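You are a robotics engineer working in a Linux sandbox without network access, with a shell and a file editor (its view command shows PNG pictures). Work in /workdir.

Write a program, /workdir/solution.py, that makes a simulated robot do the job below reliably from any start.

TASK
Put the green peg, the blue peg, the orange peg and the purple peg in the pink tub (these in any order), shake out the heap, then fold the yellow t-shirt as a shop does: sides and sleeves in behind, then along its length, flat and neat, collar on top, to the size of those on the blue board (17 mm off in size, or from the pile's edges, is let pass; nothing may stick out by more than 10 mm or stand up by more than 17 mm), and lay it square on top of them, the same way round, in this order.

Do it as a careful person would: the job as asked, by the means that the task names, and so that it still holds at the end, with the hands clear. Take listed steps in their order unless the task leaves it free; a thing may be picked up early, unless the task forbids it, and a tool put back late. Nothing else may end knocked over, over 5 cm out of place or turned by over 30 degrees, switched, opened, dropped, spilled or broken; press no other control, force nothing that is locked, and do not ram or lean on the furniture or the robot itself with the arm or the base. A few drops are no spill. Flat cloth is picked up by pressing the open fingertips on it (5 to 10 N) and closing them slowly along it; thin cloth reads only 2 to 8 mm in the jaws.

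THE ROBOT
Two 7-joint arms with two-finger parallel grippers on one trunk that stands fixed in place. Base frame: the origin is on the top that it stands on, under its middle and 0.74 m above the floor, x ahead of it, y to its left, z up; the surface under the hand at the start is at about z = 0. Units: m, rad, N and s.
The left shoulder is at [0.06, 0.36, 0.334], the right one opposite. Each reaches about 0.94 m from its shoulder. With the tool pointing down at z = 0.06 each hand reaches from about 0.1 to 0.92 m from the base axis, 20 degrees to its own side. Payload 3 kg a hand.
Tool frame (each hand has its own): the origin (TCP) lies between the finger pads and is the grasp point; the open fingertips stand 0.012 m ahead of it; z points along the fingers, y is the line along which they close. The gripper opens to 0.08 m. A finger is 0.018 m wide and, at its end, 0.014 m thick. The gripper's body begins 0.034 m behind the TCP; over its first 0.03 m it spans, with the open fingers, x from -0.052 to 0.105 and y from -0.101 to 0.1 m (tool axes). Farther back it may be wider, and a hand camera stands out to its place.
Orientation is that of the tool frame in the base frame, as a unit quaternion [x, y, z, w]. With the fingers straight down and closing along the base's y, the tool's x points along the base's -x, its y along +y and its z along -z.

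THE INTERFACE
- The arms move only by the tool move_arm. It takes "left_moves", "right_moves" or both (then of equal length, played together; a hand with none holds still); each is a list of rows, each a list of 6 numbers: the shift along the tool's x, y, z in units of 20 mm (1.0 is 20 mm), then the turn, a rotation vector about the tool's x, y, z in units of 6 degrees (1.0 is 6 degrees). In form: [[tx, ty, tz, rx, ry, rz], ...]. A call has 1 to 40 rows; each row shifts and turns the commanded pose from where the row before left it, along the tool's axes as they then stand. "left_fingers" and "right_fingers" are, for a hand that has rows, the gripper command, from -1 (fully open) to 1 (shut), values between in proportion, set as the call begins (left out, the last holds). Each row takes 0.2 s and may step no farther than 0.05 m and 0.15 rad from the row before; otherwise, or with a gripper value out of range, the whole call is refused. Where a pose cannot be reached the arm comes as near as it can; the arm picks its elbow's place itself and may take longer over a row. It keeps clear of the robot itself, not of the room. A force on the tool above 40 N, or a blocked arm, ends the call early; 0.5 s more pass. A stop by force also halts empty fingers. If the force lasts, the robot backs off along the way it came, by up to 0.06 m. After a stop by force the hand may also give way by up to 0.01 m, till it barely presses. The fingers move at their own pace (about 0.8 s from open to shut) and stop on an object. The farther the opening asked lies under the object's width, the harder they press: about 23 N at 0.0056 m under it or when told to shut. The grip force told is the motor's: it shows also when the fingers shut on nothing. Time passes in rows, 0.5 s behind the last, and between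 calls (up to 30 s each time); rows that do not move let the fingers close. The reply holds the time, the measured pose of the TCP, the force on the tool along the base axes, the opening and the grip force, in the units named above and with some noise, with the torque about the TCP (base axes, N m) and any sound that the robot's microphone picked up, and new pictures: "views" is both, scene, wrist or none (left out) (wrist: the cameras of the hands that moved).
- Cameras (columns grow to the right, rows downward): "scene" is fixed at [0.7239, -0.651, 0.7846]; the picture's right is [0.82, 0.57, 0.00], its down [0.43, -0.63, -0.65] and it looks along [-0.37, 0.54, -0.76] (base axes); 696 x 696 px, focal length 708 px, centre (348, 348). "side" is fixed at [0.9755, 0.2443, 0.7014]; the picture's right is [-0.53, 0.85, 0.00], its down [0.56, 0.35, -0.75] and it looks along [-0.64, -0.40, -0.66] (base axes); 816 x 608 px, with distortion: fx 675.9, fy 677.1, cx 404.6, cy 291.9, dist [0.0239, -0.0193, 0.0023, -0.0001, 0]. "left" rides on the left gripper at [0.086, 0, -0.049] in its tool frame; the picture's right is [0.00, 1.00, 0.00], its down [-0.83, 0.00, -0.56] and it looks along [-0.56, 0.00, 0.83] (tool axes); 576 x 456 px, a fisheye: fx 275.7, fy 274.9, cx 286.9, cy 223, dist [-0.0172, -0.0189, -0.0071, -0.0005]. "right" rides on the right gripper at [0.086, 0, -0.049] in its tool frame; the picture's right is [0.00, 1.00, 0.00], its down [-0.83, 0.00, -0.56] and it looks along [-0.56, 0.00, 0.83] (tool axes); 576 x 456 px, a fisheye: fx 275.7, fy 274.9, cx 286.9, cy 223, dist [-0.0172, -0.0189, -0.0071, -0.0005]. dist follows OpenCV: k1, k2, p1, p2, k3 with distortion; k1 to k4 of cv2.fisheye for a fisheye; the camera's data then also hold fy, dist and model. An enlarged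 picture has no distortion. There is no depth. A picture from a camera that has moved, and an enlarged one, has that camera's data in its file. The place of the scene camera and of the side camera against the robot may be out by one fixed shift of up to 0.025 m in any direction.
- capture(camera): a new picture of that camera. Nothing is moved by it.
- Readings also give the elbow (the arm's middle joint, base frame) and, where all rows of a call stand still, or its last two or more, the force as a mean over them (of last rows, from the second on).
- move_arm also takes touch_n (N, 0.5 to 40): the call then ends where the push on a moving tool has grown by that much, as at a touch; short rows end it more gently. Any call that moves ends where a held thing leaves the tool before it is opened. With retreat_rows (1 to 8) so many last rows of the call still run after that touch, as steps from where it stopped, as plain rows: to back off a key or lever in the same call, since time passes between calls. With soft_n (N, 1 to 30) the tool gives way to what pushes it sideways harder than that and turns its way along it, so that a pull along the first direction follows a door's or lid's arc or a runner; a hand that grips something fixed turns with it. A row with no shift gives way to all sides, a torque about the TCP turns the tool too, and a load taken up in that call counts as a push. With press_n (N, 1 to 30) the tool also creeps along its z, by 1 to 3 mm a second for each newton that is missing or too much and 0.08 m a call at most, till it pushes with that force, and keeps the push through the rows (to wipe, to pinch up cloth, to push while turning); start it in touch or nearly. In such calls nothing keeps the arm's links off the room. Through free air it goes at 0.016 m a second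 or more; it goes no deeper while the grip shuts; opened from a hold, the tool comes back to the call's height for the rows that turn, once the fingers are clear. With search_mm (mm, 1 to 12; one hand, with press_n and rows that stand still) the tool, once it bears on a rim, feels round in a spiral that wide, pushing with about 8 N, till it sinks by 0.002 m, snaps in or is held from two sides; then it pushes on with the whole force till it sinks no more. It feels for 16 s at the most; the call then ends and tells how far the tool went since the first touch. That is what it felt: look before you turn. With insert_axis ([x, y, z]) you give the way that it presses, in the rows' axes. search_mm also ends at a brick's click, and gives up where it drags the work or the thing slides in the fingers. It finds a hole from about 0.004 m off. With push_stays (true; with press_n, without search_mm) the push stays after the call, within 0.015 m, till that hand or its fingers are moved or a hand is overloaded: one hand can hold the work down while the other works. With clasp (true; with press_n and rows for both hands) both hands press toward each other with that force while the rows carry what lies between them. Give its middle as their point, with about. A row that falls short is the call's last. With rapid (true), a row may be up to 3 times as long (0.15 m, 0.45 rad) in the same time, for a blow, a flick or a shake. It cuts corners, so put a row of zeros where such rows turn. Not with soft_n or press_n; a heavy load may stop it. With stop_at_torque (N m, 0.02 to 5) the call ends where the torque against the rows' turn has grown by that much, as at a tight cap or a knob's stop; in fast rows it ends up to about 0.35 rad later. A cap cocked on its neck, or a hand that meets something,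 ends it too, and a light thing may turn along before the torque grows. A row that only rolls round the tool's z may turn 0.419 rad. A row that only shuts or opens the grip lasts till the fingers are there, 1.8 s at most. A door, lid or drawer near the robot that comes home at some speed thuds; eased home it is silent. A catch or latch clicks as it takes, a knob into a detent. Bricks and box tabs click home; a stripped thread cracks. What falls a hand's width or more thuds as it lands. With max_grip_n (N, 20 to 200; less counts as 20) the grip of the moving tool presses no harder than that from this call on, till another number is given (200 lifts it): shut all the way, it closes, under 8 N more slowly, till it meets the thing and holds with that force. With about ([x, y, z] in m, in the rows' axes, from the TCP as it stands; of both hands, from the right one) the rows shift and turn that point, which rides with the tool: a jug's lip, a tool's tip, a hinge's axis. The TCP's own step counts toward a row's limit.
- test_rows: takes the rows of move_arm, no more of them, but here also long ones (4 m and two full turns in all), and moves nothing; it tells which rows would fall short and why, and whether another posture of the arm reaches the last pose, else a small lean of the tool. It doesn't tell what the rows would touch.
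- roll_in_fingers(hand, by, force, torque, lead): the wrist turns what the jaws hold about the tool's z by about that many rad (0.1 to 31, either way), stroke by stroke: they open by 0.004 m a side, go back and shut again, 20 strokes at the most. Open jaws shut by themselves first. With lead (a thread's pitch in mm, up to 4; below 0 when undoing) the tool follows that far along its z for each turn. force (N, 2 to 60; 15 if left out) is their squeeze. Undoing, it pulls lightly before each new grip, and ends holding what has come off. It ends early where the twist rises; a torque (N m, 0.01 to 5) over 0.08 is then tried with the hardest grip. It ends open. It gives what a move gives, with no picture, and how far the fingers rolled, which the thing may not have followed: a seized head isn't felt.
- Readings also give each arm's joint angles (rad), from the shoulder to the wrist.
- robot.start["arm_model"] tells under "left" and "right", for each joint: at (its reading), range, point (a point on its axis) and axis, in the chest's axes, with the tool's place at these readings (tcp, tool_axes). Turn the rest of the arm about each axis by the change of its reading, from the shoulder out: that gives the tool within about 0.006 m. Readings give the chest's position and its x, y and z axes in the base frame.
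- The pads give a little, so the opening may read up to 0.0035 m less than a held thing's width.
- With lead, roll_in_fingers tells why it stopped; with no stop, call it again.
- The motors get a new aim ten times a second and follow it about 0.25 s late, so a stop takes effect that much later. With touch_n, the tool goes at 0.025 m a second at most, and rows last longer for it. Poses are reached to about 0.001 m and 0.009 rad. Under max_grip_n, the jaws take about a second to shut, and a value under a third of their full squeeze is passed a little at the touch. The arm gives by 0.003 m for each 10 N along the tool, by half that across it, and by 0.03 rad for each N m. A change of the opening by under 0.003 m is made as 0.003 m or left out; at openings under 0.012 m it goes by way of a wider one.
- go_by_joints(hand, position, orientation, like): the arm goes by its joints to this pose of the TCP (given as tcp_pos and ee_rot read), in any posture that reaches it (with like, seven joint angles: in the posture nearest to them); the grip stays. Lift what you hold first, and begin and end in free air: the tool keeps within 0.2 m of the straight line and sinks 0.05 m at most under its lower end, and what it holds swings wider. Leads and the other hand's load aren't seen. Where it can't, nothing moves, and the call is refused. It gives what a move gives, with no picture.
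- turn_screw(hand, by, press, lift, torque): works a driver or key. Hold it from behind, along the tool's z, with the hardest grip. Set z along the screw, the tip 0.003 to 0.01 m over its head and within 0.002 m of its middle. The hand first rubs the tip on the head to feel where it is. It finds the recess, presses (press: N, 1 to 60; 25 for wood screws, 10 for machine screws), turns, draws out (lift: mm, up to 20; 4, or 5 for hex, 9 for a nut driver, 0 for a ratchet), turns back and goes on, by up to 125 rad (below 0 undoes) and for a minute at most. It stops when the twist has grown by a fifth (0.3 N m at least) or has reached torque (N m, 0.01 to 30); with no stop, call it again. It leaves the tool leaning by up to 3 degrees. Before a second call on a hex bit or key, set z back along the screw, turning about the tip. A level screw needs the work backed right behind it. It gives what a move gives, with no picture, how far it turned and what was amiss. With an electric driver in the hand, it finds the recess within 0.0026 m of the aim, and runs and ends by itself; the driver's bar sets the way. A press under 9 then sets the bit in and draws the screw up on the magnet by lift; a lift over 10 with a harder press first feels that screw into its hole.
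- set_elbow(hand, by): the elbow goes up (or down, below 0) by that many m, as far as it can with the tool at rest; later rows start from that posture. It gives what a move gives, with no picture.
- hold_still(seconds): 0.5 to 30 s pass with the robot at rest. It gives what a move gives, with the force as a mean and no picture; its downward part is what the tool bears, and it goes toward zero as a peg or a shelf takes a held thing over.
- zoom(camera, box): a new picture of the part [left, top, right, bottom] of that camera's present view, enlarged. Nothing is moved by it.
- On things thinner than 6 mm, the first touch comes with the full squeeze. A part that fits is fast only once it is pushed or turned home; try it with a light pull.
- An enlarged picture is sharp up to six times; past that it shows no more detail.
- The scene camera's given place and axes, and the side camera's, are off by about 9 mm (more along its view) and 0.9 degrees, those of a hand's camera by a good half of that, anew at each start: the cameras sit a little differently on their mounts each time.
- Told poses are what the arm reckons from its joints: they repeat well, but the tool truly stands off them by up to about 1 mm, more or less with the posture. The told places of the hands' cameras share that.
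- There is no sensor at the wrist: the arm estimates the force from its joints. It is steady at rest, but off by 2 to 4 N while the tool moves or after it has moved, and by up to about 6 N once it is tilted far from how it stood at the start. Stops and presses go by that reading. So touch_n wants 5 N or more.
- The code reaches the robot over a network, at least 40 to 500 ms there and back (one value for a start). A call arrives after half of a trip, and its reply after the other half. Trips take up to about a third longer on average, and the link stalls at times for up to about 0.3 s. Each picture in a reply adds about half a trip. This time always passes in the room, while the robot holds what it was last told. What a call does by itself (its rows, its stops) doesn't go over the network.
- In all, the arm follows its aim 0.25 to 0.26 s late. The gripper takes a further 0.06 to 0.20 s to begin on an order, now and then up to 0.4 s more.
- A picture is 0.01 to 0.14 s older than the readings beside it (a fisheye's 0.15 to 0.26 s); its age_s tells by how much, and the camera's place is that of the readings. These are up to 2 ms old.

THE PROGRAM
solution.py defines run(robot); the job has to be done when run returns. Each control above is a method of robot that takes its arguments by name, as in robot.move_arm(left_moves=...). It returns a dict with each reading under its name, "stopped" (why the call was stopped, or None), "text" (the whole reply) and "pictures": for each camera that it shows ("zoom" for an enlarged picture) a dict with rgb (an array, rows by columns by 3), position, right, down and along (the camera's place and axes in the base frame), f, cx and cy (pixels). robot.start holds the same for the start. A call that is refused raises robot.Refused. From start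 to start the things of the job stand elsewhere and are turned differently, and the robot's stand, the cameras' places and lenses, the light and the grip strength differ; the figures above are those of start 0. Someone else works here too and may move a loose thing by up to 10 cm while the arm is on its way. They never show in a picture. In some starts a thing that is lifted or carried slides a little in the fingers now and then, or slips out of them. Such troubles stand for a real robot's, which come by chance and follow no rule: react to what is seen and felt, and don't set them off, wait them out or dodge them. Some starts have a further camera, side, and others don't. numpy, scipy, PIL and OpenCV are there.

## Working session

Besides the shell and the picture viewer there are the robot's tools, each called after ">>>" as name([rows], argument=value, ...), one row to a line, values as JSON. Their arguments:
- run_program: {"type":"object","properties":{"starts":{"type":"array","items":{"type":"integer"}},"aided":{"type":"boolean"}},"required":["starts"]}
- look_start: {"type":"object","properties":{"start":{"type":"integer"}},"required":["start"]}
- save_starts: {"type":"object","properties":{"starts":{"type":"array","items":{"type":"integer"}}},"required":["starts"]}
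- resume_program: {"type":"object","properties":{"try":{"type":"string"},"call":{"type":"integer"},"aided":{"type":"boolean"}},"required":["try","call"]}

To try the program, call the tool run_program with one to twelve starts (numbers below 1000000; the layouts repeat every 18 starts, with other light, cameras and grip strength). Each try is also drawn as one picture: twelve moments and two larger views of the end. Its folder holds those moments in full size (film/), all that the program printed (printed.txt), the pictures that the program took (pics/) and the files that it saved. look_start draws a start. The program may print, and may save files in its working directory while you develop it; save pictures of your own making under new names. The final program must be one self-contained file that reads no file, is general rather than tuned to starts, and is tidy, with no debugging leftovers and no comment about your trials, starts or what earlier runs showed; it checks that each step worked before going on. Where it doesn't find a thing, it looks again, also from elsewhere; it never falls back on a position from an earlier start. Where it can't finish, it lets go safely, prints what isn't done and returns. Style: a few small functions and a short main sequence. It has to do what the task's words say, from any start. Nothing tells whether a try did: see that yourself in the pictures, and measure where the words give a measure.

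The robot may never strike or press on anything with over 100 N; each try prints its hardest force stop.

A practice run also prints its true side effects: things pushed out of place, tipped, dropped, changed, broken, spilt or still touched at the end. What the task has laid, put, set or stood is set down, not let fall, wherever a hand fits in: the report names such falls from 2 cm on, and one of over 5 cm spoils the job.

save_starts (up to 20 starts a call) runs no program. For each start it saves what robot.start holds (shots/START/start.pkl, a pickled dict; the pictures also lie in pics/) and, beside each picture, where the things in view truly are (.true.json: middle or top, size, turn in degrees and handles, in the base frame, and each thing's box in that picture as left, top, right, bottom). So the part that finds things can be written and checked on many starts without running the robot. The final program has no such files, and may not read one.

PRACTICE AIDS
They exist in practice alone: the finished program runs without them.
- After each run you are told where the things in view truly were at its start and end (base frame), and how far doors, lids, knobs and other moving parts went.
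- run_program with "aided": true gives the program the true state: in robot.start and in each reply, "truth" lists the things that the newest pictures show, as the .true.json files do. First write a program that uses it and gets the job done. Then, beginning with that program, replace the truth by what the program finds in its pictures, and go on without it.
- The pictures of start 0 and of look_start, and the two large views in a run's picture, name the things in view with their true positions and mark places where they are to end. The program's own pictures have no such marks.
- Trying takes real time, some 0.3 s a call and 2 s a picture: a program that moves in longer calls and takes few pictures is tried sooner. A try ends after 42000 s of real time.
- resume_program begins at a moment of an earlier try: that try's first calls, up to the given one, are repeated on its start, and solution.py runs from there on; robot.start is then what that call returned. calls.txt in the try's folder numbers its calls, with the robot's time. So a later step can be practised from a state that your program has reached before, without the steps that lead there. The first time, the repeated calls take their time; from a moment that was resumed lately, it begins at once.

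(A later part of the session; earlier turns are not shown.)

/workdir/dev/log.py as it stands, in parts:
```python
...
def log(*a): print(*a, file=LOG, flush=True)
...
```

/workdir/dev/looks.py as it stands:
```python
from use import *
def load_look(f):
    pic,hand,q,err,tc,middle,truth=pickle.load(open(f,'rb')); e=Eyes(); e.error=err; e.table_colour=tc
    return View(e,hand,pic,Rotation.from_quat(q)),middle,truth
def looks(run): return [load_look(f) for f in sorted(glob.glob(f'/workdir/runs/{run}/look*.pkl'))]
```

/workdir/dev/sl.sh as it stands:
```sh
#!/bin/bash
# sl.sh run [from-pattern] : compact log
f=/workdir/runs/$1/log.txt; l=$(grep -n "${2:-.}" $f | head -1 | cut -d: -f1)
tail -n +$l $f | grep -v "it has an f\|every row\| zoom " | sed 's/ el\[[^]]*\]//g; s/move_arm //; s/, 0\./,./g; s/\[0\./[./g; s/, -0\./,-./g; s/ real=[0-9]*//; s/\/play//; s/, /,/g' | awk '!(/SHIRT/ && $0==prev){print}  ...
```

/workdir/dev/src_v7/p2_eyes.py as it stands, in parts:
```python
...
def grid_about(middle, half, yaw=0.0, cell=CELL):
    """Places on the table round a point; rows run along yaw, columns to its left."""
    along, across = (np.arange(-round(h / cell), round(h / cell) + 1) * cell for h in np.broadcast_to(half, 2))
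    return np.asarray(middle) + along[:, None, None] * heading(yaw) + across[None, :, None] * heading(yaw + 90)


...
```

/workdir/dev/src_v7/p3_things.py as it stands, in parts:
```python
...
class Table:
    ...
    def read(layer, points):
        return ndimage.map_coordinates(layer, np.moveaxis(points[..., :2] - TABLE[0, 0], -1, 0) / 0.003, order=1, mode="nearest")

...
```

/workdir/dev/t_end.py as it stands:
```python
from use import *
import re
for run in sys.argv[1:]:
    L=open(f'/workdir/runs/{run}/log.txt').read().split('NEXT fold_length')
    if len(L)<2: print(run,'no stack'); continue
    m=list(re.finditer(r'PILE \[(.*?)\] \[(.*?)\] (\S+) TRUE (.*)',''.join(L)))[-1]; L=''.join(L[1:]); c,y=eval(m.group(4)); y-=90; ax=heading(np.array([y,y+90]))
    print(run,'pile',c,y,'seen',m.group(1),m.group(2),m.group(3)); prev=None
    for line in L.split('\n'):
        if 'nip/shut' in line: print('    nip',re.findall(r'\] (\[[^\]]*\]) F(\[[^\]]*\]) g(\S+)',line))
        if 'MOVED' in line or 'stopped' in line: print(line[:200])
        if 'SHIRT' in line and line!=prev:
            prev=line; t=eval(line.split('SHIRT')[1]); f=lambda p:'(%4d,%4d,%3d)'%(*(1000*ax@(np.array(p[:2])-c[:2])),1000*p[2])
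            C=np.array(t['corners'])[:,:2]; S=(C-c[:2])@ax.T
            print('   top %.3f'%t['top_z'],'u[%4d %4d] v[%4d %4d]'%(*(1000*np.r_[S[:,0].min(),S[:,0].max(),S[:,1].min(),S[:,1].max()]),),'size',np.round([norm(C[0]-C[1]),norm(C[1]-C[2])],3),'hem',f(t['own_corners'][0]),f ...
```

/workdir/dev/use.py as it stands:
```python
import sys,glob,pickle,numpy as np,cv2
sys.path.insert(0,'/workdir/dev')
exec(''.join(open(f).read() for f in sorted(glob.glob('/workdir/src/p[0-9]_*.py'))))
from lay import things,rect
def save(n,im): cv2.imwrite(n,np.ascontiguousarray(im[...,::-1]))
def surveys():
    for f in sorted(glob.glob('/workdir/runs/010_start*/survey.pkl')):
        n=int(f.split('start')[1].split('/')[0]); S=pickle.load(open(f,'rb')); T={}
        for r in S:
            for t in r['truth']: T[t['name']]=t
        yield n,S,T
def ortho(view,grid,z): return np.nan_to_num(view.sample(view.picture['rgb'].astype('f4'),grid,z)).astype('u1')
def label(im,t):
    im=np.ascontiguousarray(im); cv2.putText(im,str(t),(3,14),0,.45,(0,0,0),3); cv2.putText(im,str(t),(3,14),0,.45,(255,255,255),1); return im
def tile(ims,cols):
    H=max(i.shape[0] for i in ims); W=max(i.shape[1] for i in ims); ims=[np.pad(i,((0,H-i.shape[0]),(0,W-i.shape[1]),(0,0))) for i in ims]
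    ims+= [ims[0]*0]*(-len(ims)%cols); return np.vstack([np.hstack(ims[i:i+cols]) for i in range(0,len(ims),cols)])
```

>>> run_program(starts=[234,236,238,243,247,237], aided=true)

```text
start 234: the program ran to its end; ended at 337 s after 119 calls; force stops 1, the hardest at 42 N; side effects: none; picture: runs/022_start234/film.png
truly, at the start (base frame, m): green peg middle [0.622, 0.008, 0.009], turned 157.0 degrees; tub top [0.553, -0.319, 0.004], turned 114.0 degrees; blue peg middle [0.556, 0.096, 0.009], turned 135.0 degrees; orange peg middle [0.479, 0.177, 0.009], turned 149.0 degrees; purple peg middle [0.545, -0.037, 0.009], turned -84.0 degrees; yellow t-shirt middle [0.464, -0.528, 0.032], its own corners (two of the hem, then the upper outer ends) [[0.522, -0.473, 0.001], [0.471, -0.526, 0.001], [0.362, -0.484, 0.001], [0.555, -0.551, 0.001]], the middle of its top edge [0.385, -0.565, 0.005], 21% lying open; pink tub middle [0.553, -0.319, 0.028], turned 114.0 degrees; folded white t-shirt middle [0.262, 0.258, 0.039], turned 135.0 degrees
truly, at the end (base frame, m): green peg middle [0.532, -0.31, 0.013], turned 71.0 degrees; tub top [0.553, -0.319, 0.004], turned 114.0 degrees; blue peg middle [0.566, -0.326, 0.013], turned 69.0 degrees; orange peg middle [0.546, -0.338, 0.03], turned 159.0 degrees; purple peg middle [0.561, -0.304, 0.03], turned -21.0 degrees; yellow t-shirt middle [0.307, 0.264, 0.053], its own corners (two of the hem, then the upper outer ends) [[0.365, 0.179, 0.006], [0.308, 0.195, 0.043], [0.275, 0.211, 0.055], [0.253, 0.251, 0.064]], the middle of its top edge [0.19, 0.191, 0.051], 34% lying open; folded white t-shirt middle [0.233, 0.274, 0.039], turned 152.0 degrees; folded red t-shirt middle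 [0.264, 0.258, 0.018], turned 133.0 degrees; laundry board middle [0.266, 0.258, 0.004], turned 133.0 degrees
['the shirt is 56 mm off the size of the others', "the shirt lies 58 mm off the pile's edges"]
calls 119 real 4141

start 236: the program ran to its end; ended at 364 s after 120 calls; force stops 0; side effects: none; picture: runs/022_start236/film.png
truly, at the start (base frame, m): green peg middle [0.625, 0.03, 0.009], turned 109.0 degrees; tub top [0.584, -0.331, 0.004], turned 142.0 degrees; blue peg middle [0.423, -0.004, 0.009], turned -14.0 degrees; orange peg middle [0.475, 0.162, 0.009], turned 157.0 degrees; purple peg middle [0.534, -0.005, 0.009], turned 109.0 degrees; yellow t-shirt middle [0.521, -0.531, 0.032], its own corners (two of the hem, then the upper outer ends) [[0.567, -0.466, 0.001], [0.527, -0.528, 0.001], [0.412, -0.508, 0.001], [0.615, -0.536, 0.001]], the middle of its top edge [0.45, -0.583, 0.005], 20% lying open; pink tub middle [0.584, -0.331, 0.028], turned 142.0 degrees
truly, at the end (base frame, m): green peg middle [0.561, -0.336, 0.013], turned 97.0 degrees; tub top [0.584, -0.331, 0.004], turned 142.0 degrees; blue peg middle [0.597, -0.327, 0.013], turned -83.0 degrees; orange peg middle [0.585, -0.348, 0.03], turned -173.0 degrees; purple peg middle [0.584, -0.316, 0.03], turned -172.0 degrees; yellow t-shirt middle [0.283, 0.207, 0.054], its own corners (two of the hem, then the upper outer ends) [[0.321, 0.119, 0.005], [0.282, 0.146, 0.034], [0.25, 0.159, 0.052], [0.296, 0.162, 0.062]], the middle of its top edge [0.172, 0.136, 0.051], 32% lying open; folded white t-shirt middle [0.212, 0.23, 0.039], turned 140.0 degrees; folded red t-shirt middle [0.23, 0.209, 0.018], turned 124.0 degrees; laundry board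 middle [0.234, 0.206, 0.004], turned 125.0 degrees
['the shirt is 40 mm off the size of the others', "the shirt lies 44 mm off the pile's edges"]
calls 120 real 4416

start 238: the program ran to its end; ended at 343 s after 144 calls; force stops 0; side effects: none; picture: runs/022_start238/film.png
truly, at the start (base frame, m): green peg middle [0.561, -0.073, 0.009], turned 160.0 degrees; tub top [0.527, -0.421, 0.004], turned 135.0 degrees; blue peg middle [0.469, 0.011, 0.009], turned 123.0 degrees; orange peg middle [0.413, 0.098, 0.009], turned 134.0 degrees; purple peg middle [0.42, -0.09, 0.009], turned 149.0 degrees; yellow t-shirt middle [0.427, -0.616, 0.032], its own corners (two of the hem, then the upper outer ends) [[0.479, -0.556, 0.001], [0.434, -0.613, 0.001], [0.321, -0.582, 0.001], [0.521, -0.63, 0.001]], the middle of its top edge [0.352, -0.66, 0.005], 21% lying open; pink tub middle [0.527, -0.421, 0.028], turned 135.0 degrees; washing basin middle [0.687, -0.283, 0.03], turned 141.0 degrees
truly, at the end (base frame, m): green peg middle [0.506, -0.415, 0.013], turned 89.0 degrees; tub top [0.527, -0.421, 0.004], turned 135.0 degrees; blue peg middle [0.543, -0.418, 0.013], turned 90.0 degrees; orange peg middle [0.528, -0.44, 0.03], turned 179.0 degrees; purple peg middle [0.527, -0.404, 0.03], turned 180.0 degrees; yellow t-shirt middle [0.451, -0.037, 0.016], its own corners (two of the hem, then the upper outer ends) [[0.424, -0.108, 0.003], [0.375, -0.071, 0.003], [0.439, -0.063, 0.012], [0.45, -0.088, 0.02]], the middle of its top edge [0.371, -0.119, 0.002], 26% lying open; washing basin middle [0.689, -0.28, 0.03], turned 140.0 degrees; folded white t-shirt middle [0.174, 0.136, 0.039], turned 121.0 degrees; folded red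 t-shirt middle [0.177, 0.136, 0.018], turned 119.0 degrees; pink tub middle [0.527, -0.421, 0.028], turned 135.0 degrees; laundry board middle [0.178, 0.135, 0.004], turned 120.0 degrees
Looking again: a place is out of reach.
Looking again: a place is out of reach.
["the shirt isn't folded and on the pile"]
calls 144 real 3829

start 243: the program ran to its end; ended at 348 s after 119 calls; force stops 0; side effects: none; picture: runs/022_start243/film.png
truly, at the start (base frame, m): green peg middle [0.625, 0.013, 0.009], turned 131.0 degrees; tub top [0.568, -0.315, 0.004], turned 124.0 degrees; blue peg middle [0.534, 0.085, 0.009], turned 171.0 degrees; orange peg middle [0.48, 0.149, 0.009], turned 146.0 degrees; purple peg middle [0.496, -0.135, 0.009], turned 49.0 degrees; yellow t-shirt middle [0.499, -0.551, 0.032], its own corners (two of the hem, then the upper outer ends) [[0.536, -0.481, 0.001], [0.505, -0.548, 0.001], [0.388, -0.543, 0.001], [0.593, -0.544, 0.001]], the middle of its top edge [0.436, -0.612, 0.005], 21% lying open; pink tub middle [0.568, -0.315, 0.028], turned 124.0 degrees
truly, at the end (base frame, m): green peg middle [0.552, -0.313, 0.013], turned 77.0 degrees; tub top [0.568, -0.315, 0.004], turned 124.0 degrees; blue peg middle [0.584, -0.317, 0.013], turned -101.0 degrees; orange peg middle [0.564, -0.335, 0.03], turned 168.0 degrees; purple peg middle [0.572, -0.3, 0.03], turned -11.0 degrees; yellow t-shirt middle [0.289, 0.273, 0.065], its own corners (two of the hem, then the upper outer ends) [[0.305, 0.189, 0.029], [0.305, 0.207, 0.043], [0.276, 0.222, 0.064], [0.256, 0.238, 0.056]], the middle of its top edge [0.191, 0.21, 0.051], 28% lying open; folded white t-shirt middle [0.246, 0.286, 0.039], turned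 144.0 degrees; folded red t-shirt middle [0.261, 0.273, 0.018], turned 136.0 degrees; laundry board middle [0.263, 0.276, 0.004], turned 137.0 degrees
truly, parts that move: brown carton back bottom flap turns from 90 (shut) to 0 (open) degrees: 0 at the start, 0 to 0 on the way, 0 at the end; brown carton front bottom flap turns from 90 (shut) to 0 (open) degrees: 0 at the start, 0 to 0 on the way, 0 at the end; brown carton left bottom flap turns from 90 (shut) to 0 (open) degrees: 0 at the start, 0 to 0 on the way, 0 at the end
['the shirt is 18 mm off the size of the others', "the shirt lies 19 mm off the pile's edges"]
calls 119 real 4141

start 247: the program ran to its end; ended at 373 s after 114 calls; force stops 0; side effects: none; picture: runs/022_start247/film.png
truly, at the start (base frame, m): green peg middle [0.635, 0.015, 0.009], turned 168.0 degrees; tub top [0.561, -0.334, 0.004], turned 138.0 degrees; blue peg middle [0.575, 0.07, 0.009], turned 82.0 degrees; orange peg middle [0.48, 0.144, 0.009], turned 126.0 degrees; purple peg middle [0.583, -0.033, 0.009], turned 155.0 degrees; yellow t-shirt middle [0.498, -0.54, 0.032], its own corners (two of the hem, then the upper outer ends) [[0.566, -0.501, 0.001], [0.505, -0.54, 0.001], [0.409, -0.474, 0.001], [0.581, -0.584, 0.001]], the middle of its top edge [0.412, -0.558, 0.005], 21% lying open; pink tub middle [0.561, -0.334, 0.028], turned 138.0 degrees; washing basin middle [0.726, -0.208, 0.03], turned 139.0 degrees
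truly, at the end (base frame, m): green peg middle [0.544, -0.332, 0.013], turned 97.0 degrees; tub top [0.561, -0.334, 0.004], turned 138.0 degrees; blue peg middle [0.578, -0.345, 0.013], turned 91.0 degrees; orange peg middle [0.561, -0.355, 0.03], turned 180.0 degrees; purple peg middle [0.563, -0.319, 0.03], turned 179.0 degrees; yellow t-shirt middle [0.279, 0.25, 0.056], its own corners (two of the hem, then the upper outer ends) [[0.391, 0.23, 0.002], [0.318, 0.169, 0.049], [0.255, 0.155, 0.051], [0.346, 0.221, 0.043]], the middle of its top edge [0.206, 0.15, 0.051], 32% lying open; folded white t-shirt middle [0.224, 0.237, 0.039], turned 165.0 degrees; folded red t-shirt middle [0.239, 0.236, 0.018], turned 158.0 degrees; laundry board middle [0.241, 0.234, 0.004], turned 160.0 degrees
['the shirt is 62 mm off the size of the others', "the shirt lies 58 mm off the pile's edges"]
calls 114 real 4158

start 237: the program ran to its end; ended at 434 s after 167 calls; force stops 0; side effects: none; picture: runs/022_start237/film.png
truly, at the start (base frame, m): green peg middle [0.543, -0.052, 0.009], turned 146.0 degrees; tub top [0.489, -0.373, 0.004], turned 153.0 degrees; blue peg middle [0.47, 0.006, 0.009], turned 152.0 degrees; orange peg middle [0.388, 0.094, 0.009], turned 28.0 degrees; purple peg middle [0.477, -0.124, 0.009], turned 151.0 degrees; yellow t-shirt middle [0.453, -0.627, 0.032], its own corners (two of the hem, then the upper outer ends) [[0.504, -0.566, 0.001], [0.46, -0.625, 0.001], [0.347, -0.595, 0.001], [0.546, -0.64, 0.001]], the middle of its top edge [0.378, -0.672, 0.005], 21% lying open; pink tub middle [0.489, -0.373, 0.028], turned 153.0 degrees; washing basin middle [0.679, -0.221, 0.03], turned 135.0 degrees
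truly, at the end (base frame, m): green peg middle [0.483, -0.35, 0.013], turned -160.0 degrees; tub top [0.489, -0.373, 0.004], turned 153.0 degrees; blue peg middle [0.495, -0.388, 0.013], turned -157.0 degrees; orange peg middle [0.466, -0.376, 0.03], turned 108.0 degrees; purple peg middle [0.5, -0.367, 0.03], turned 116.0 degrees; yellow t-shirt middle [0.385, -0.063, 0.01], its own corners (two of the hem, then the upper outer ends) [[0.626, -0.026, 0.002], [0.381, 0.174, 0.011], [0.171, -0.018, 0.013], [0.44, -0.281, 0.017]], the middle of its top edge [0.372, -0.073, 0.002], 63% lying open; folded white t-shirt middle [0.168, 0.155, 0.039], turned 119.0 degrees; folded red t-shirt middle [0.172, 0.154, 0.018], turned 116.0 degrees; washing basin middle [0.679, -0.221, 0.03], turned 135.0 degrees; laundry board middle [0.172, 0.154, 0.004], turned 118.0 degrees; pink tub middle [0.489, -0.373, 0.028], turned 153.0 degrees
Looking again: there is no room for the hands.
Looking again: there is no room for the hands.
Looking again: there is no room for the hands.
Looking again: there is no room for the hands.
Looking again: there is no room for the hands.
Looking again: there is no room for the hands.
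["the shirt isn't folded and on the pile"]
calls 167 real 2352
```

```bash
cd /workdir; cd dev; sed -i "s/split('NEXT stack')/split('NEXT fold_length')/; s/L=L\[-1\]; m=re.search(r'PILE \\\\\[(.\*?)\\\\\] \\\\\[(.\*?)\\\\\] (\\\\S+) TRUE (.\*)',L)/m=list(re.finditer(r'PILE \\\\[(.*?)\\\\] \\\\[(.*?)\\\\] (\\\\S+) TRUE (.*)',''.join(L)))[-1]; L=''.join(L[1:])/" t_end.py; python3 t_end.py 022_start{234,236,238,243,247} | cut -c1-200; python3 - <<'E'
from looks import *
import re
ims=[]
for s in (234,236,243,247,238):
    run=f'022_start{s}'; L=looks(run); txt=open(f'/workdir/runs/{run}/log.txt').read(); c,y=eval(re.findall(r'PILE .* TRUE (.*)',txt)[-1]); y-=90
    v,m,t=L[-3] if s!=238 else L[-2]; ims.append(label(ortho(v,grid_about(t['centre'][:2],0.17,45,0.001),0.015)[::-1,::-1],f'{s} table'))
    if s==238: continue
    v,m,t=L[-1]; g=grid_about(c[:2],0.17,y,0.001); im=np.ascontiguousarray(ortho(v,g,0.065)[::-1,::-1]); h=im.shape[0]//2
    cv2.rectangle(im,(h-95,h-115),(h+95,h+115),(255,0,0),1); ims.append(label(im,s))
save('v/a.jpg',tile(ims[0::2]+ims[1::2],5))
E
```

```text
022_start234 pile [0.262, 0.258, 0.039] 45.0 seen 0.2641 0.2601 0.228 0.188 43.4
    nip [('[-46, -17, 0]', '[1.5, -0.1, 9.1]', '0.0065'), ('[134, -17, 0]', '[0.5, -0.1, 8.3]', '0.0058')]
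   top 0.031 u[-299   77] v[-391 -200] size [0.191 0.36 ] hem (  78,-337,  2) (  67,-255,  2) cuff (-210,-330,  8) (-205,-285, 12) neck (-306,-311,  2)
   top 0.195 u[-159  -50] v[-397 -223] size [0.147 0.101] hem ( -57,-350,  1) ( -97,-270,  2) cuff ( -69,-329, 48) ( -94,-292, 66) neck (-160,-318,  2)
   top 0.043 u[-106   84] v[-404 -215] size [0.174 0.18 ] hem ( -51,-348,  2) ( -75,-265,  3) cuff ( -25,-325, 22) ( -23,-289, 21) neck (-113,-321,  2)
   top 0.039 u[ -74  132] v[-405 -214] size [0.169 0.202] hem ( -38,-344,  3) ( -45,-263,  3) cuff (   4,-324, 21) (   7,-287, 22) neck ( -82,-320,  2)
    nip [('[-135, -4, 0]', '[-1.1, 4.5, 12.8]', '0.0024'), ('[135, 0, 0]', '[1.2, 0.7, 7.2]', '0.002')]
   top 0.036 u[ -74  139] v[-403 -221] size [0.209 0.183] hem ( -38,-342,  3) ( -43,-263,  1) cuff (   4,-323, 21) (   7,-286, 21) neck ( -81,-316,  2)
    nip [('[-135, -4, 1]', '[2.9, -0.5, 21.7]', '0.0024'), ('[135, 0, -1]', '[2.1, 2.6, 11.2]', '0.0027')]
    nip [('[-135, -4, 2]', '[-0.6, 1.1, 5.1]', '0.0275'), ('[135, 0, -1]', '[0.3, 0.4, 2.3]', '0.0037')]
110 move_arm pinch/nip/shut/play t=312.5 real=3823 stopped in row 5 (left hand): the force on the tool passed its limit at 42 N (the readings are from after the stop); the commanded pose is now the me
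       ['stops so far: 1, the hardest at 42 N', 'stopped in row 5 (left hand): the force on the tool passed its limit at 42 N (the readings are from after the stop); the commanded pose is now the meas
    nip [('[-135, -4, 2]', '[1.5, 1.9, 4.8]', '0.0024'), ('[135, 0, -1]', '[-0.5, 1.5, 2.4]', '0.0024')]
   top 0.097 u[ -87  115] v[-207  -27] size [0.202 0.18 ] hem ( -53,-181,  6) ( -55,-120, 20) cuff ( -28,-147, 20) ( -16,-113, 49) neck ( -94,-104, 40)
      MOVED folded white t-shirt [0.262, 0.258, 0.039] [0.233, 0.274, 0.039] 152.0 0
   top 0.085 u[ -87  115] v[-167   94] size [0.196 0.183] hem (  15,-128,  8) ( -12, -77, 45) cuff ( -25, -42, 55) ( -12,   2, 64) neck ( -97,   8, 51)
   top 0.084 u[ -90  112] v[-139   94] size [0.204 0.183] hem (  16,-129,  7) ( -12, -77, 44) cuff ( -25, -42, 55) ( -12,   2, 64) neck ( -98,   4, 51)
   top 0.081 u[ -89  113] v[-140   94] size [0.205 0.183] hem (  16,-128,  6) ( -12, -77, 43) cuff ( -24, -42, 55) ( -11,   1, 64) neck ( -98,   3, 51)
022_start236 pile [0.23, 0.206, 0.039] 36.0 seen 0.2305 0.2077 0.23  0.188 34.8
    nip [('[-51, -17, 0]', '[0.0, -0.4, 6.6]', '0.0062'), ('[128, -17, 0]', '[-1.2, -1.1, 7.5]', '0.0055')]
   top 0.032 u[-182  197] v[-424 -224] size [0.368 0.17 ] hem ( 195,-355,  2) ( 184,-280,  2) cuff ( -91,-343, 13) ( -72,-362, 13) neck (-188,-349,  2)
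   top 0.177 u[-102   39] v[-422 -221] size [0.13  0.172] hem (  35,-352,  2) (  21,-277,  2) cuff (  -1,-318, 33) (   0,-341, 48) neck (-102,-344,  2)
   top 0.045 u[ -29  163] v[-414 -229] size [0.186 0.168] hem (  53,-349,  1) (  29,-270,  1) cuff (  60,-321, 19) (  73,-343, 22) neck ( -30,-338,  2)
   top 0.043 u[ -13  196] v[-416 -238] size [0.21  0.169] hem (  71,-349,  1) (  34,-270,  2) cuff (  78,-321, 19) (  90,-343, 21) neck ( -10,-339,  2)
    nip [('[-143, -5, 1]', '[0.0, -0.8, 10.9]', '0.0034'), ('[127, 0, 0]', '[-3.1, -1.8, 7.9]', '0.0022')]
   top 0.041 u[  -3  199] v[-413 -241] size [0.196 0.173] hem (  71,-348,  1) (  32,-271,  2) cuff (  80,-321, 18) (  91,-343, 21) neck ( -11,-337,  2)
    nip [('[127, 0, 0]', '[0.2, -1.0, 13.6]', '0.0064')]
    nip [('[127, 0, 0]', '[0.2, -0.8, 13.3]', '0.0022')]
    nip [('[127, 0, 0]', '[2.0, 0.6, 20.7]', '0.002')]
   top 0.130 u[ -87  148] v[-201  -41] size [0.136 0.192] hem (  26,-170,  1) ( -21,-129,  2) cuff (  -4,-140, 25) (  18,-154, 25) neck ( -81,-111, 48)
      MOVED folded white t-shirt [0.23, 0.206, 0.039] [0.212, 0.23, 0.039] 140.0 0
   top 0.089 u[ -99  109] v[-158   87] size [0.191 0.154] hem (  23,-122,  8) (   8, -78, 38) cuff ( -10, -48, 52) (  25, -70, 67) neck ( -88, -13, 52)
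   top 0.088 u[ -85  157] v[-108   81] size [0.194 0.191] hem (  22,-123,  6) (   7, -78, 36) cuff ( -10, -48, 52) (  25, -73, 65) neck ( -88, -19, 51)
   top 0.084 u[ -84  157] v[-109   80] size [0.194 0.19 ] hem (  22,-123,  5) (   6, -79, 34) cuff ( -11, -49, 52) (  27, -74, 62) neck ( -88, -22, 51)
022_start238 pile [0.174, 0.136, 0.039] 31.0 seen 0.1747 0.1365 0.228 0.186 30.1
    nip [('[134, 22, 0]', '[0.5, 2.9, 5.2]', '0.0059'), ('[134, -20, 0]', '[1.4, 0.4, 10.1]', '0.0072')]
   top 0.030 u[-129  272] v[-417 -161] size [0.178 0.377] hem ( 258,-270,  2) ( 244,-223,  2) cuff ( -12,-335,  4) ( -28,-359,  1) neck (-114,-333,  2)
   top 0.190 u[ -62   79] v[-405 -217] size [0.108 0.165] hem (  59,-329,  2) (  24,-281,  2) cuff (  49,-310, 35) (  45,-338, 28) neck ( -44,-319,  2)
   top 0.043 u[  -3  227] v[-401 -191] size [0.165 0.184] hem (  65,-334,  2) (  43,-278,  3) cuff ( 101,-307, 12) (  96,-334, 21) neck (  12,-315,  2)
      MOVED washing basin [0.687, -0.283, 0.03] [0.689, -0.28, 0.03] 140.0 0
   top 0.041 u[  16  259] v[-404 -187] size [0.162 0.202] hem (  88,-337,  3) (  65,-280,  3) cuff ( 124,-307, 12) ( 121,-334, 20) neck (  37,-320,  2)
022_start243 pile [0.259, 0.276, 0.039] 49.0 seen 0.2621 0.2747 0.2282 0.19   47.3
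    nip [('[-40, -17, 0]', '[-2.4, 2.9, 8.2]', '0.006'), ('[139, -16, 0]', '[-1.6, -2.1, 8.7]', '0.0051')]
   top 0.033 u[-321   51] v[-385 -198] size [0.185 0.368] hem (  47,-324,  2) (  41,-262,  2) cuff (-226,-300,  7) (-248,-300, 13) neck (-329,-297,  2)
   top 0.218 u[-200  -74] v[-403 -242] size [0.094 0.165] hem ( -80,-337, 12) (-108,-295, 14) cuff ( -80,-326, 70) (-115,-320, 75) neck (-167,-328,  2)
   top 0.046 u[-160   28] v[-405 -225] size [0.173 0.184] hem (-102,-334,  2) (-116,-289,  4) cuff ( -67,-329, 19) ( -89,-320, 23) neck (-165,-317,  2)
   top 0.042 u[-130   71] v[-403 -223] size [0.164 0.196] hem ( -74,-333,  2) ( -88,-285,  4) cuff ( -38,-327, 19) ( -61,-318, 23) neck (-134,-315,  2)
    nip [('[-39, 17, 0]', '[1.1, 2.4, 12.0]', '0.0078'), ('[141, 17, -1]', '[1.3, -0.4, 6.7]', '0.006')]
   top 0.040 u[-134   71] v[-397 -221] size [0.162 0.187] hem ( -74,-331,  2) ( -89,-285,  3) cuff ( -39,-326, 18) ( -61,-316, 21) neck (-134,-306,  2)
    nip [('[-39, 17, 0]', '[1.2, 2.9, 13.0]', '0.0054'), ('[141, 17, 0]', '[-0.6, -0.3, 6.7]', '0.0033')]
   top 0.040 u[-134   70] v[-395 -222] size [0.162 0.188] hem ( -74,-331,  1) ( -89,-285,  4) cuff ( -39,-326, 18) ( -61,-316, 21) neck (-135,-304,  2)
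   top 0.106 u[ -96   94] v[-208  -37] size [0.147 0.185] hem ( -49,-162,  2) ( -64,-128, 24) cuff ( -19,-149, 20) ( -36,-137, 36) neck ( -94,-101, 40)
      MOVED folded white t-shirt [0.259, 0.276, 0.039] [0.246, 0.286, 0.039] 144.0 0
   top 0.102 u[-100   96] v[ -94   95] size [0.183 0.166] hem ( -34, -93, 28) ( -21, -79, 43) cuff ( -32, -45, 64) ( -34, -18, 57) neck ( -97,  20, 51)
   top 0.100 u[ -94   96] v[ -96   92] size [0.184 0.176] hem ( -34, -93, 28) ( -21, -79, 43) cuff ( -31, -47, 64) ( -32, -20, 57) neck ( -97,  14, 51)
   top 0.094 u[ -90   99] v[ -94   86] size [0.186 0.178] hem ( -35, -91, 29) ( -21, -79, 43) cuff ( -29, -48, 64) ( -30, -22, 56) neck ( -94,   8, 51)
022_start247 pile [0.237, 0.233, 0.039] 71.0 seen 0.2379 0.2327 0.228 0.188 69.4
    nip [('[130, 39, 0]', '[4.0, -1.1, 8.1]', '0.0056'), ('[-49, 40, 0]', '[0.6, 1.0, 7.2]', '0.0059')]
   top 0.030 u[-411  -14] v[-419  -87] size [0.361 0.17 ] hem ( -82,-393,  2) ( -34,-283,  2) cuff (-319,-220,  1) (-312,-253,  7) neck (-379,-159,  2)
   top 0.177 u[-369 -196] v[-348 -140] size [0.182 0.107] hem (-248,-319,  2) (-225,-188,  2) cuff (-278,-247, 12) (-263,-272, 28) neck (-338,-217,  2)
      MOVED washing basin [0.726, -0.208, 0.03] [0.733, -0.209, 0.03] 138.0 0
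   top 0.043 u[-306  -61] v[-419 -172] size [0.176 0.203] hem (-219,-344,  1) (-192,-209,  2) cuff (-227,-275, 21) (-210,-303, 16) neck (-265,-253,  2)
      MOVED washing basin [0.733, -0.209, 0.03] [0.739, -0.21, 0.03] 137.0 0
   top 0.040 u[-303  -42] v[-428 -175] size [0.202 0.202] hem (-218,-344,  1) (-190,-210,  2) cuff (-227,-277, 20) (-209,-304, 16) neck (-262,-255,  2)
    nip [('[-50, 17, 0]', '[-1.3, -0.9, 12.1]', '0.003'), ('[131, 18, -1]', '[-2.8, 0.9, 10.3]', '0.0035')]
   top 0.038 u[-300  -46] v[-426 -170] size [0.185 0.21 ] hem (-217,-344,  1) (-188,-209,  0) cuff (-224,-273, 19) (-208,-303, 15) neck (-256,-249,  2)
   top 0.097 u[ -87  113] v[-230  -20] size [0.141 0.176] hem (   2,-205,  1) ( -82,-128, 13) cuff ( -63,-141,  9) ( -18,-159, 18) neck ( -90,-107, 38)
      MOVED folded white t-shirt [0.237, 0.233, 0.039] [0.224, 0.237, 0.039] 165.0 0
   top 0.098 u[-101  139] v[-176  102] size [0.269 0.153] hem (  47,-146,  2) ( -36, -97, 51) cuff ( -68, -41, 51) (  23,-105, 46) neck ( -90,   7, 52)
   top 0.097 u[-102  140] v[-176  104] size [0.272 0.156] hem (  47,-146,  2) ( -36, -97, 50) cuff ( -68, -41, 51) (  22,-106, 45) neck ( -90,   4, 51)
   top 0.083 u[-100  146] v[-176  102] size [0.28  0.157] hem (  47,-146,  2) ( -34, -97, 49) cuff ( -67, -42, 51) (  24,-106, 43) neck ( -88,   2, 51)
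```

View /workdir/dev/v/a.jpg

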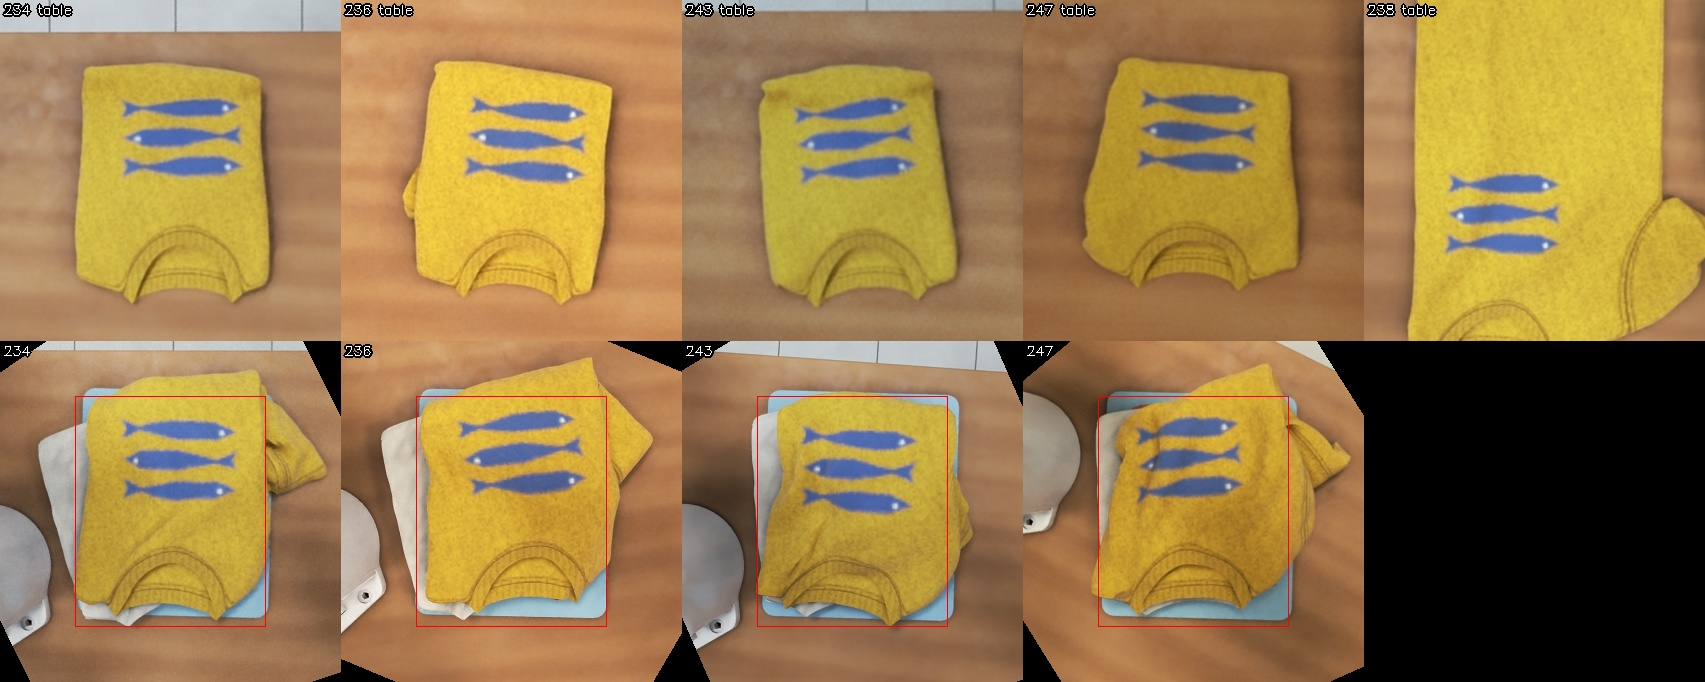

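```bash
cd /workdir
dev/sl.sh 022_start238 "NEXT fold_length" | grep -v SHIRT | cut -c1-420 | head -34; echo ======; dev/sl.sh 022_start237 "NEXT lay_flat" | grep -v SHIRT | cut -c1-300 | sed -n '1,40p'; echo =====; dev/sl.sh 022_start247 "NEXT fold_length" | grep -v SHIRT | cut -c1-520 | head -14
```

```text
   NEXT fold_length yaw 42.2 len 0.451 middle [ 0.382 -0.074] front True Site(hem=array([.554,.072]),yaw=45,middle=array([ 0.39843651,-.08356349]))
96 ready/go/travel t=283.0  | l34 [.3351,-.0183,.1013] [134,22,0] F[-0.1,1.0,.7] g0.0552 0.0 | r34 [.4325,-.124,.1006] [133,-20,0] F[2.0,2.4,1.3] g0.0547 0.1
97 test_rows plan_logged/approach/ready/shortfall t=None 
   PLAN #1 lack 0.000 cost 2 cpu 0.0
       left [[.333,-.018,.1,-226,22,0],[.333,-.018,.012,-226,22,0],[.333,-.018,.06,-226,22,0],[.264,-.106,.185,-226,27,0],[.318,-.055,.18,-226,27,0],[.405,.027,.06,-226,32,0],[.434,.055,.033,-226,25,0],[.463,.083,.033,-226,24,0],[.463,.083,.12,-226,23,-1]]
       right [[.432,-.123,.1,134,-20,0],[.432,-.123,.012,134,-20,0],[.432,-.123,.06,134,-23,0],[.364,-.211,.185,134,-27,0],[.417,-.16,.18,134,-27,0],[.504,-.077,.06,134,-28,0],[.533,-.049,.033,134,-18,0],[.562,-.022,.033,133,-18,0],[.562,-.022,.12,134,-19,0]]
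98 pinch/nip/follow t=285.0  | l6 [.3321,-.0194,.0167] [134,22,0] F[.8,3.9,4.0] g0.0552 0.2 | r6 [.4324,-.1229,.0183] [133,-20,0] F[-0.5,2.1,9.4] g0.0546 0.1
99 pinch/nip/shut t=291.1  | l3 [.3326,-.0197,.0168] [134,22,0] F[.5,2.9,5.2] g0.0059 19.4 | r3 [.4334,-.1226,.0184] [134,-20,0] F[1.4,.4,10.1] g0.0072 7.3
100 fold_length/lay_down/follow t=293.9  | l9 [.318,-.0548,.1786] [134,27,0] F[.9,-.2,.9] g0.0058 18.3 | r9 [.4158,-.1587,.1772] [133,-27,0] F[.8,2.2,.5] g0.0066 5.6
101 lay_down/lay_down/follow t=296.4  | l7 [.4333,.0546,.0318] [134,25,0] F[1.6,1.5,.9] g0.0058 18.9 | r7 [.5329,-.0495,.0331] [134,-18,0] F[1.3,1.4,.8] g0.0066 6.1
102 lay_down/lay_down/follow t=299.3  | l10 [.4636,.0818,.1204] [134,22,-1] F[2.1,.8,-.7] g0.0198 0.0 | r10 [.5626,-.0221,.1214] [134,-19,0] F[1.4,.5,.2] g0.0196 0.0
      MOVED washing basin [.687,-.283,.03] [.689,-.28,.03] 140.0 0
103 look/go/travel t=302.0  | l33 [.4791,.2799,.1991] [-161,16,-1] F[2.8,1.4,-.6] g0.0198 0.0 | r33 [.5414,-.0139,.2309] [106,-7,0] F[1.4,2.3,-3.2] g0.0196 0.2
       ['left hand out of reach,approached as far as the arm can: row 10 (row 10: joint 5,6 at its end (1 is at the shoulder); short by 0.007 m and 0.052 rad)']
104 set_elbow go/travel/raise_elbows t=303.1 
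       ['left hand out of reach,approached as far as the arm can: row 1']
105 look/go/travel t=304.0  | l24 [.4792,.2872,.2028] [-158,17,0] F[.5,3.6,-.2] g0.0198 0.0 | r24 [.5405,-.0129,.2355] [104,-6,0] F[.7,.7,-1.4] g0.0196 0.1
       ['left hand out of reach,approached as far as the arm can: row 1 (row 1: joint 5,6 at its end (1 is at the shoulder); short by 0.008 m and 0.052 rad)']
106 set_elbow go/travel/raise_elbows t=305.1 
       ['left hand out of reach,approached as far as the arm can: row 1']
107 look/go/travel t=305.9  | l24 [.4793,.2911,.2033] [-157,17,0] F[.1,2.2,-.4] g0.0198 0.0 | r24 [.5403,-.0135,.2384] [103,-6,0] F[1.2,-.1,-2.5] g0.0196 0.0
       ['left hand out of reach,approached as far as the arm can: row 1 (row 1: joint 5,6 at its end (1 is at the shoulder); short by 0.007 m and 0.052 rad)']
108 set_elbow go/travel/raise_elbows t=307.1 
       ['left hand out of reach,approached as far as the arm can: row 1']
109 look/go/travel t=307.9  | l23 [.4797,.2951,.2043] [-155,17,0] F[.4,.9,-.8] g0.0198 0.1 | r23 [.5381,-.0125,.2407] [103,-5,0] F[1.9,1.5,-1.6] g0.0196 0.0
       ['left hand out of reach,approached as far as the arm can: row 1 (row 1: joint 5,6 at its end (1 is at the shoulder); short by 0.016 m and 0.105 rad)']
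110 set_elbow go/travel/raise_elbows t=309.0 
       ['left hand out of reach,approached as far as the arm can: row 1']
111 look/go/travel t=309.9  | l23 [.4799,.3002,.2061] [-154,17,1] F[.3,1.8,.8] g0.0198 0.0 | r23 [.5377,-.0119,.2456] [101,-4,0] F[1.6,-.2,-1.6] g0.0196 0.0
       ['left hand out of reach,approached as far as the arm can: row 1 (row 1: joint 5,6 at its end (1 is at the shoulder); short by 0.014 m and 0.087 rad)']
112 set_elbow go/travel/raise_elbows t=311.0 
       ['left hand out of reach,approached as far as the arm can: row 1']
113 look/go/travel t=311.8  | l23 [.4798,.3037,.2072] [-153,17,1] F[-0.1,.5,-.4] g0.0198 0.2 | r23 [.5376,-.0118,.2483] [100,-4,0] F[2.0,.5,.5] g0.0196 0.1
       ['left hand out of reach,approached as far as the arm can: row 1 (row 1: joint 5,6 at its end (1 is at the shoulder); short by 0.012 m and 0.087 rad)']
======
   NEXT lay_flat yaw 49.4 len 0.337 middle [ 0.414 -0.032] front True Site(hem=array([.536,.081]),yaw=45,middle=array([ 0.38043651,-.07456349]))
67 ready/go/travel t=193.4  | l18 [.3917,.1671,.0979] [-39,0,0] F[-0.7,1.4,.6] g0.0453 0.1 | r18 [.6095,-.0125,.1007] [141,11,0] F[.6,-.1,-.3] g0.0444 0.1
68 set_elbow plan_logged/approach/ready/raise_elbows t=194.6 
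       ['right hand out of reach,approached as far as the arm can: row 1']
69 test_rows plan_logged/approach/ready/shortfall t=None 
       ['right hand would fall short: row 30,31,32,33 (row 30: joint 1,2 at its end (1 is at the shoulder); short by 0.01 m and 0.087 rad; another posture of the arm reaches the last pose)']
70 ready/go/travel t=201.3  | l29 [.3905,.1654,.1002] [-39,0,0] F[-1.0,1.5,-.3] g0.0453 0.1 | r29 [.6097,-.0126,.0998] [-39,-3,0] F[.0,-.9,-1.3] g0.0444 0.0
71 set_elbow plan_logged/approach/ready/raise_elbows t=202.2 
       ['right hand out of reach,approached as far as the arm can: row 1']
72 test_rows plan_logged/approach/ready/shortfall t=None 
       ['right hand would fall short: row 30,31,32,33 (row 30: joint 1,2 at its end (1 is at the shoulder); short by 0.01 m and 0.087 rad; another posture of the arm reaches the last pose)']
73 ready/go/travel t=208.9  | l29 [.3903,.1657,.0997] [141,0,0] F[-0.2,.7,.4] g0.0453 0.0 | r29 [.6092,-.0127,.1] [141,11,0] F[.2,.3,-.2] g0.0444 0.2
74 set_elbow plan_logged/approach/ready/raise_elbows t=210.1 
       ['right hand out of reach,approached as far as the arm can: row 1']
75 test_rows plan_logged/approach/ready/shortfall t=None 
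       ['right hand would fall short: row 30,31,32,33 (row 30: joint 1 at its end (1 is at the shoulder); short by 0.011 m and 0.087 rad; another posture of the arm reaches the last pose)']
76 ready/go/travel t=217.1  | l31 [.3897,.1659,.0996] [141,0,0] F[-0.8,2.2,.7] g0.0453 0.1 | r31 [.6097,-.0126,.0999] [-39,-12,0] F[1.7,1.5,-.2] g0.0444 0.1
77 set_elbow plan_logged/approach/ready/raise_elbows t=218.1 
       ['right hand out of reach,approached as far as the arm can: row 1']
78 test_rows plan_logged/approach/ready/shortfall t=None 
       ['right hand would fall short: row 30,31,32,33 (row 30: joint 1,2 at its end (1 is at the shoulder); short by 0.01 m and 0.087 rad; another posture of the arm reaches the last pose)']
79 fold_shirt/let_go/follow t=219.3  | l2 [.3901,.1653,.1496] [141,0,0] F[-0.2,2.9,-.3] g0.0453 0.1
80 fold_shirt/let_go/follow t=220.4  | r2 [.6093,-.0132,.1501] [-39,-11,0] F[.0,.8,-2.1] g0.0444 0.0
81 look/go/travel t=227.5  | l31 [.3011,.6598,.3211] [0,0,0] F[-0.8,2.0,.9] g0.0453 0.0 | r31 [.4728,.0073,.4236] [42,22,0] F[-1.0,-1.0,-2.7] g0.0444 0.0
   NEXT lay_flat yaw 49.5 len 0.338 middle [ 0.414 -0.033] front True Site(hem=array([.536,.081]),yaw=45,middle=array([ 0.38043651,-.07456349]))
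83 ready/go/travel t=230.1  | l18 [.3211,.627,.3096] [-3,0,0] F[-0.6,1.0,-1.0] g0.0453 0.1 | r18 [.4729,.0074,.4235] [42,22,0] F[-0.9,-1.0,-3.0] g0.0444 0.0
       ['right hand out of reach,approached as far as the arm can: row 2 (row 2: joint 1 at its end (1 is at the shoulder); short by 0.022 m and 0.122 rad)']
84 set_elbow go/travel/raise_elbows t=231.1 
       ['right hand out of reach,approached as far as the arm can: row 1']
85 ready/go/travel t=235.1  | l17 [.3896,.1656,.1016] [-39,0,0] F[-1.4,.7,.9] g0.0453 0.0 | r17 [.609,-.0136,.1004] [141,11,0] F[-0.4,-1.5,.9] g0.0444 0.0
86 set_elbow plan_logged/approach/ready/raise_elbows t=236.4 
       ['right hand out of reach,approached as far as the arm can: row 1']
87 test_rows plan_logged/approach/ready/shortfall t=None 
       ['right hand would fall short: row 30,31,32,33 (row 30: joint 1 at its end (1 is at the shoulder); short by 0.01 m and 0.087 rad; another posture of the arm reaches the last pose)']
88 ready/go/travel t=243.3  | l29 [.3901,.166,.0999] [-39,0,0] F[-1.0,.5,1.2] g0.0453 0.1 | r29 [.6092,-.0138,.0994] [-39,-4,0] F[-0.9,.1,.4] g0.0444 0.0
89 set_elbow plan_logged/approach/ready/raise_elbows t=244.3 
       ['right hand out of reach,approached as far as the arm can: row 1']
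90 test_rows plan_logged/approach/ready/shortfall t=None 
       ['right hand would fall short: row 30,31,32,33 (row 30: joint 1,2 at its end (1 is at the shoulder); short by 0.01 m and 0.087 rad; another posture of the arm reaches the last pose)']
91 ready/go/travel t=250.9  | l29 [.3896,.1659,.0995] [141,0,0] F[-1.6,.8,-.3] g0.0453 0.1 | r29 [.6087,-.014,.0996] [141,11,0] F[-0.1,2.0,.6] g0.0444 0.1
=====
   NEXT fold_length yaw 39.4 len 0.452 middle [ 0.4   -0.052] front True Site(hem=array([.572,.099]),yaw=45,middle=array([ 0.41643651,-.05656349]))
92 ready/go/travel t=304.4  | l38 [.3524,.0073,.1001] [131,39,0] F[2.5,.9,-.1] g0.0554 0.1 | r38 [.4444,-.101,.1003] [-49,39,0] F[-0.4,-1.1,-.8] g0.0547 0.0
93 test_rows plan_logged/approach/ready/shortfall t=None 
   PLAN #1 lack 0.000 cost 10 cpu 0.1
       left [[.352,.007,.1,-229,39,0],[.352,.007,.012,-229,39,0],[.352,.007,.06,-229,39,0],[.289,-.088,.175,-229,40,0],[.357,-.029,.17,-229,40,0],[.448,.049,.06,-227,37,-4],[.478,.075,.033,-227,34,-6],[.509,.102,.033,-226,34,-9],[.509,.102,.12,-226,36,-7]]
       right [[.445,-.099,.1,-49,39,0],[.445,-.099,.012,-49,39,0],[.445,-.099,.06,-49,39,0],[.382,-.195,.175,-49,40,0],[.45,-.136,.17,-49,40,0],[.54,-.057,.06,-49,42,0],[.571,-.031,.033,-49,44,0],[.601,-.005,.033,-49,44,-1],[.601,-.005,.12,-50,42,-1]]
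94 pinch/nip/follow t=306.7  | l6 [.3519,.0065,.0187] [130,39,0] F[3.4,-1.8,8.3] g0.0552 0.0 | r6 [.4447,-.099,.0193] [-49,39,0] F[-1.1,.4,10.8] g0.0547 0.6
95 pinch/nip/shut t=309.7  | l3 [.3528,.0072,.0185] [130,39,0] F[4.0,-1.1,8.1] g0.0056 24.9 | r3 [.4456,-.0994,.0193] [-49,40,0] F[.6,1.0,7.2] g0.0059 28.6
96 fold_length/lay_down/follow t=313.8  | l10 [.3569,-.0295,.1676] [131,40,0] F[2.2,-.1,1.0] g0.0055 24.5 | r10 [.448,-.1357,.1667] [-49,39,0] F[.2,.3,-1.7] g0.0059 28.7
97 lay_down/lay_down/follow t=317.3  | l7 [.477,.076,.0319] [133,34,-6] F[2.9,-.9,1.4] g0.0055 24.0 | r7 [.5704,-.0297,.0332] [-49,44,0] F[-1.4,.5,-1.0] g0.0058 28.1
      MOVED washing basin [.726,-.208,.03] [.733,-.209,.03] 138.0 0
98 lay_down/lay_down/follow t=321.3  | l10 [.5096,.1028,.1202] [134,36,-7] F[1.7,-1.2,-.1] g0.0205 0.0 | r10 [.6016,-.0054,.1196] [-50,42,-1] F[-0.1,-.4,-2.6] g0.0198 0.0
      MOVED washing basin [.733,-.209,.03] [.739,-.21,.03] 137.0 0
99 look/go/travel t=329.1  | l35 [.3029,.6611,.3215] [0,0,0] F[-1.1,-1.7,.2] g0.0205 0.1 | r35 [.5498,-.02,.4227] [9,22,0] F[.7,1.6,-2.1] g0.0198 0.0
```

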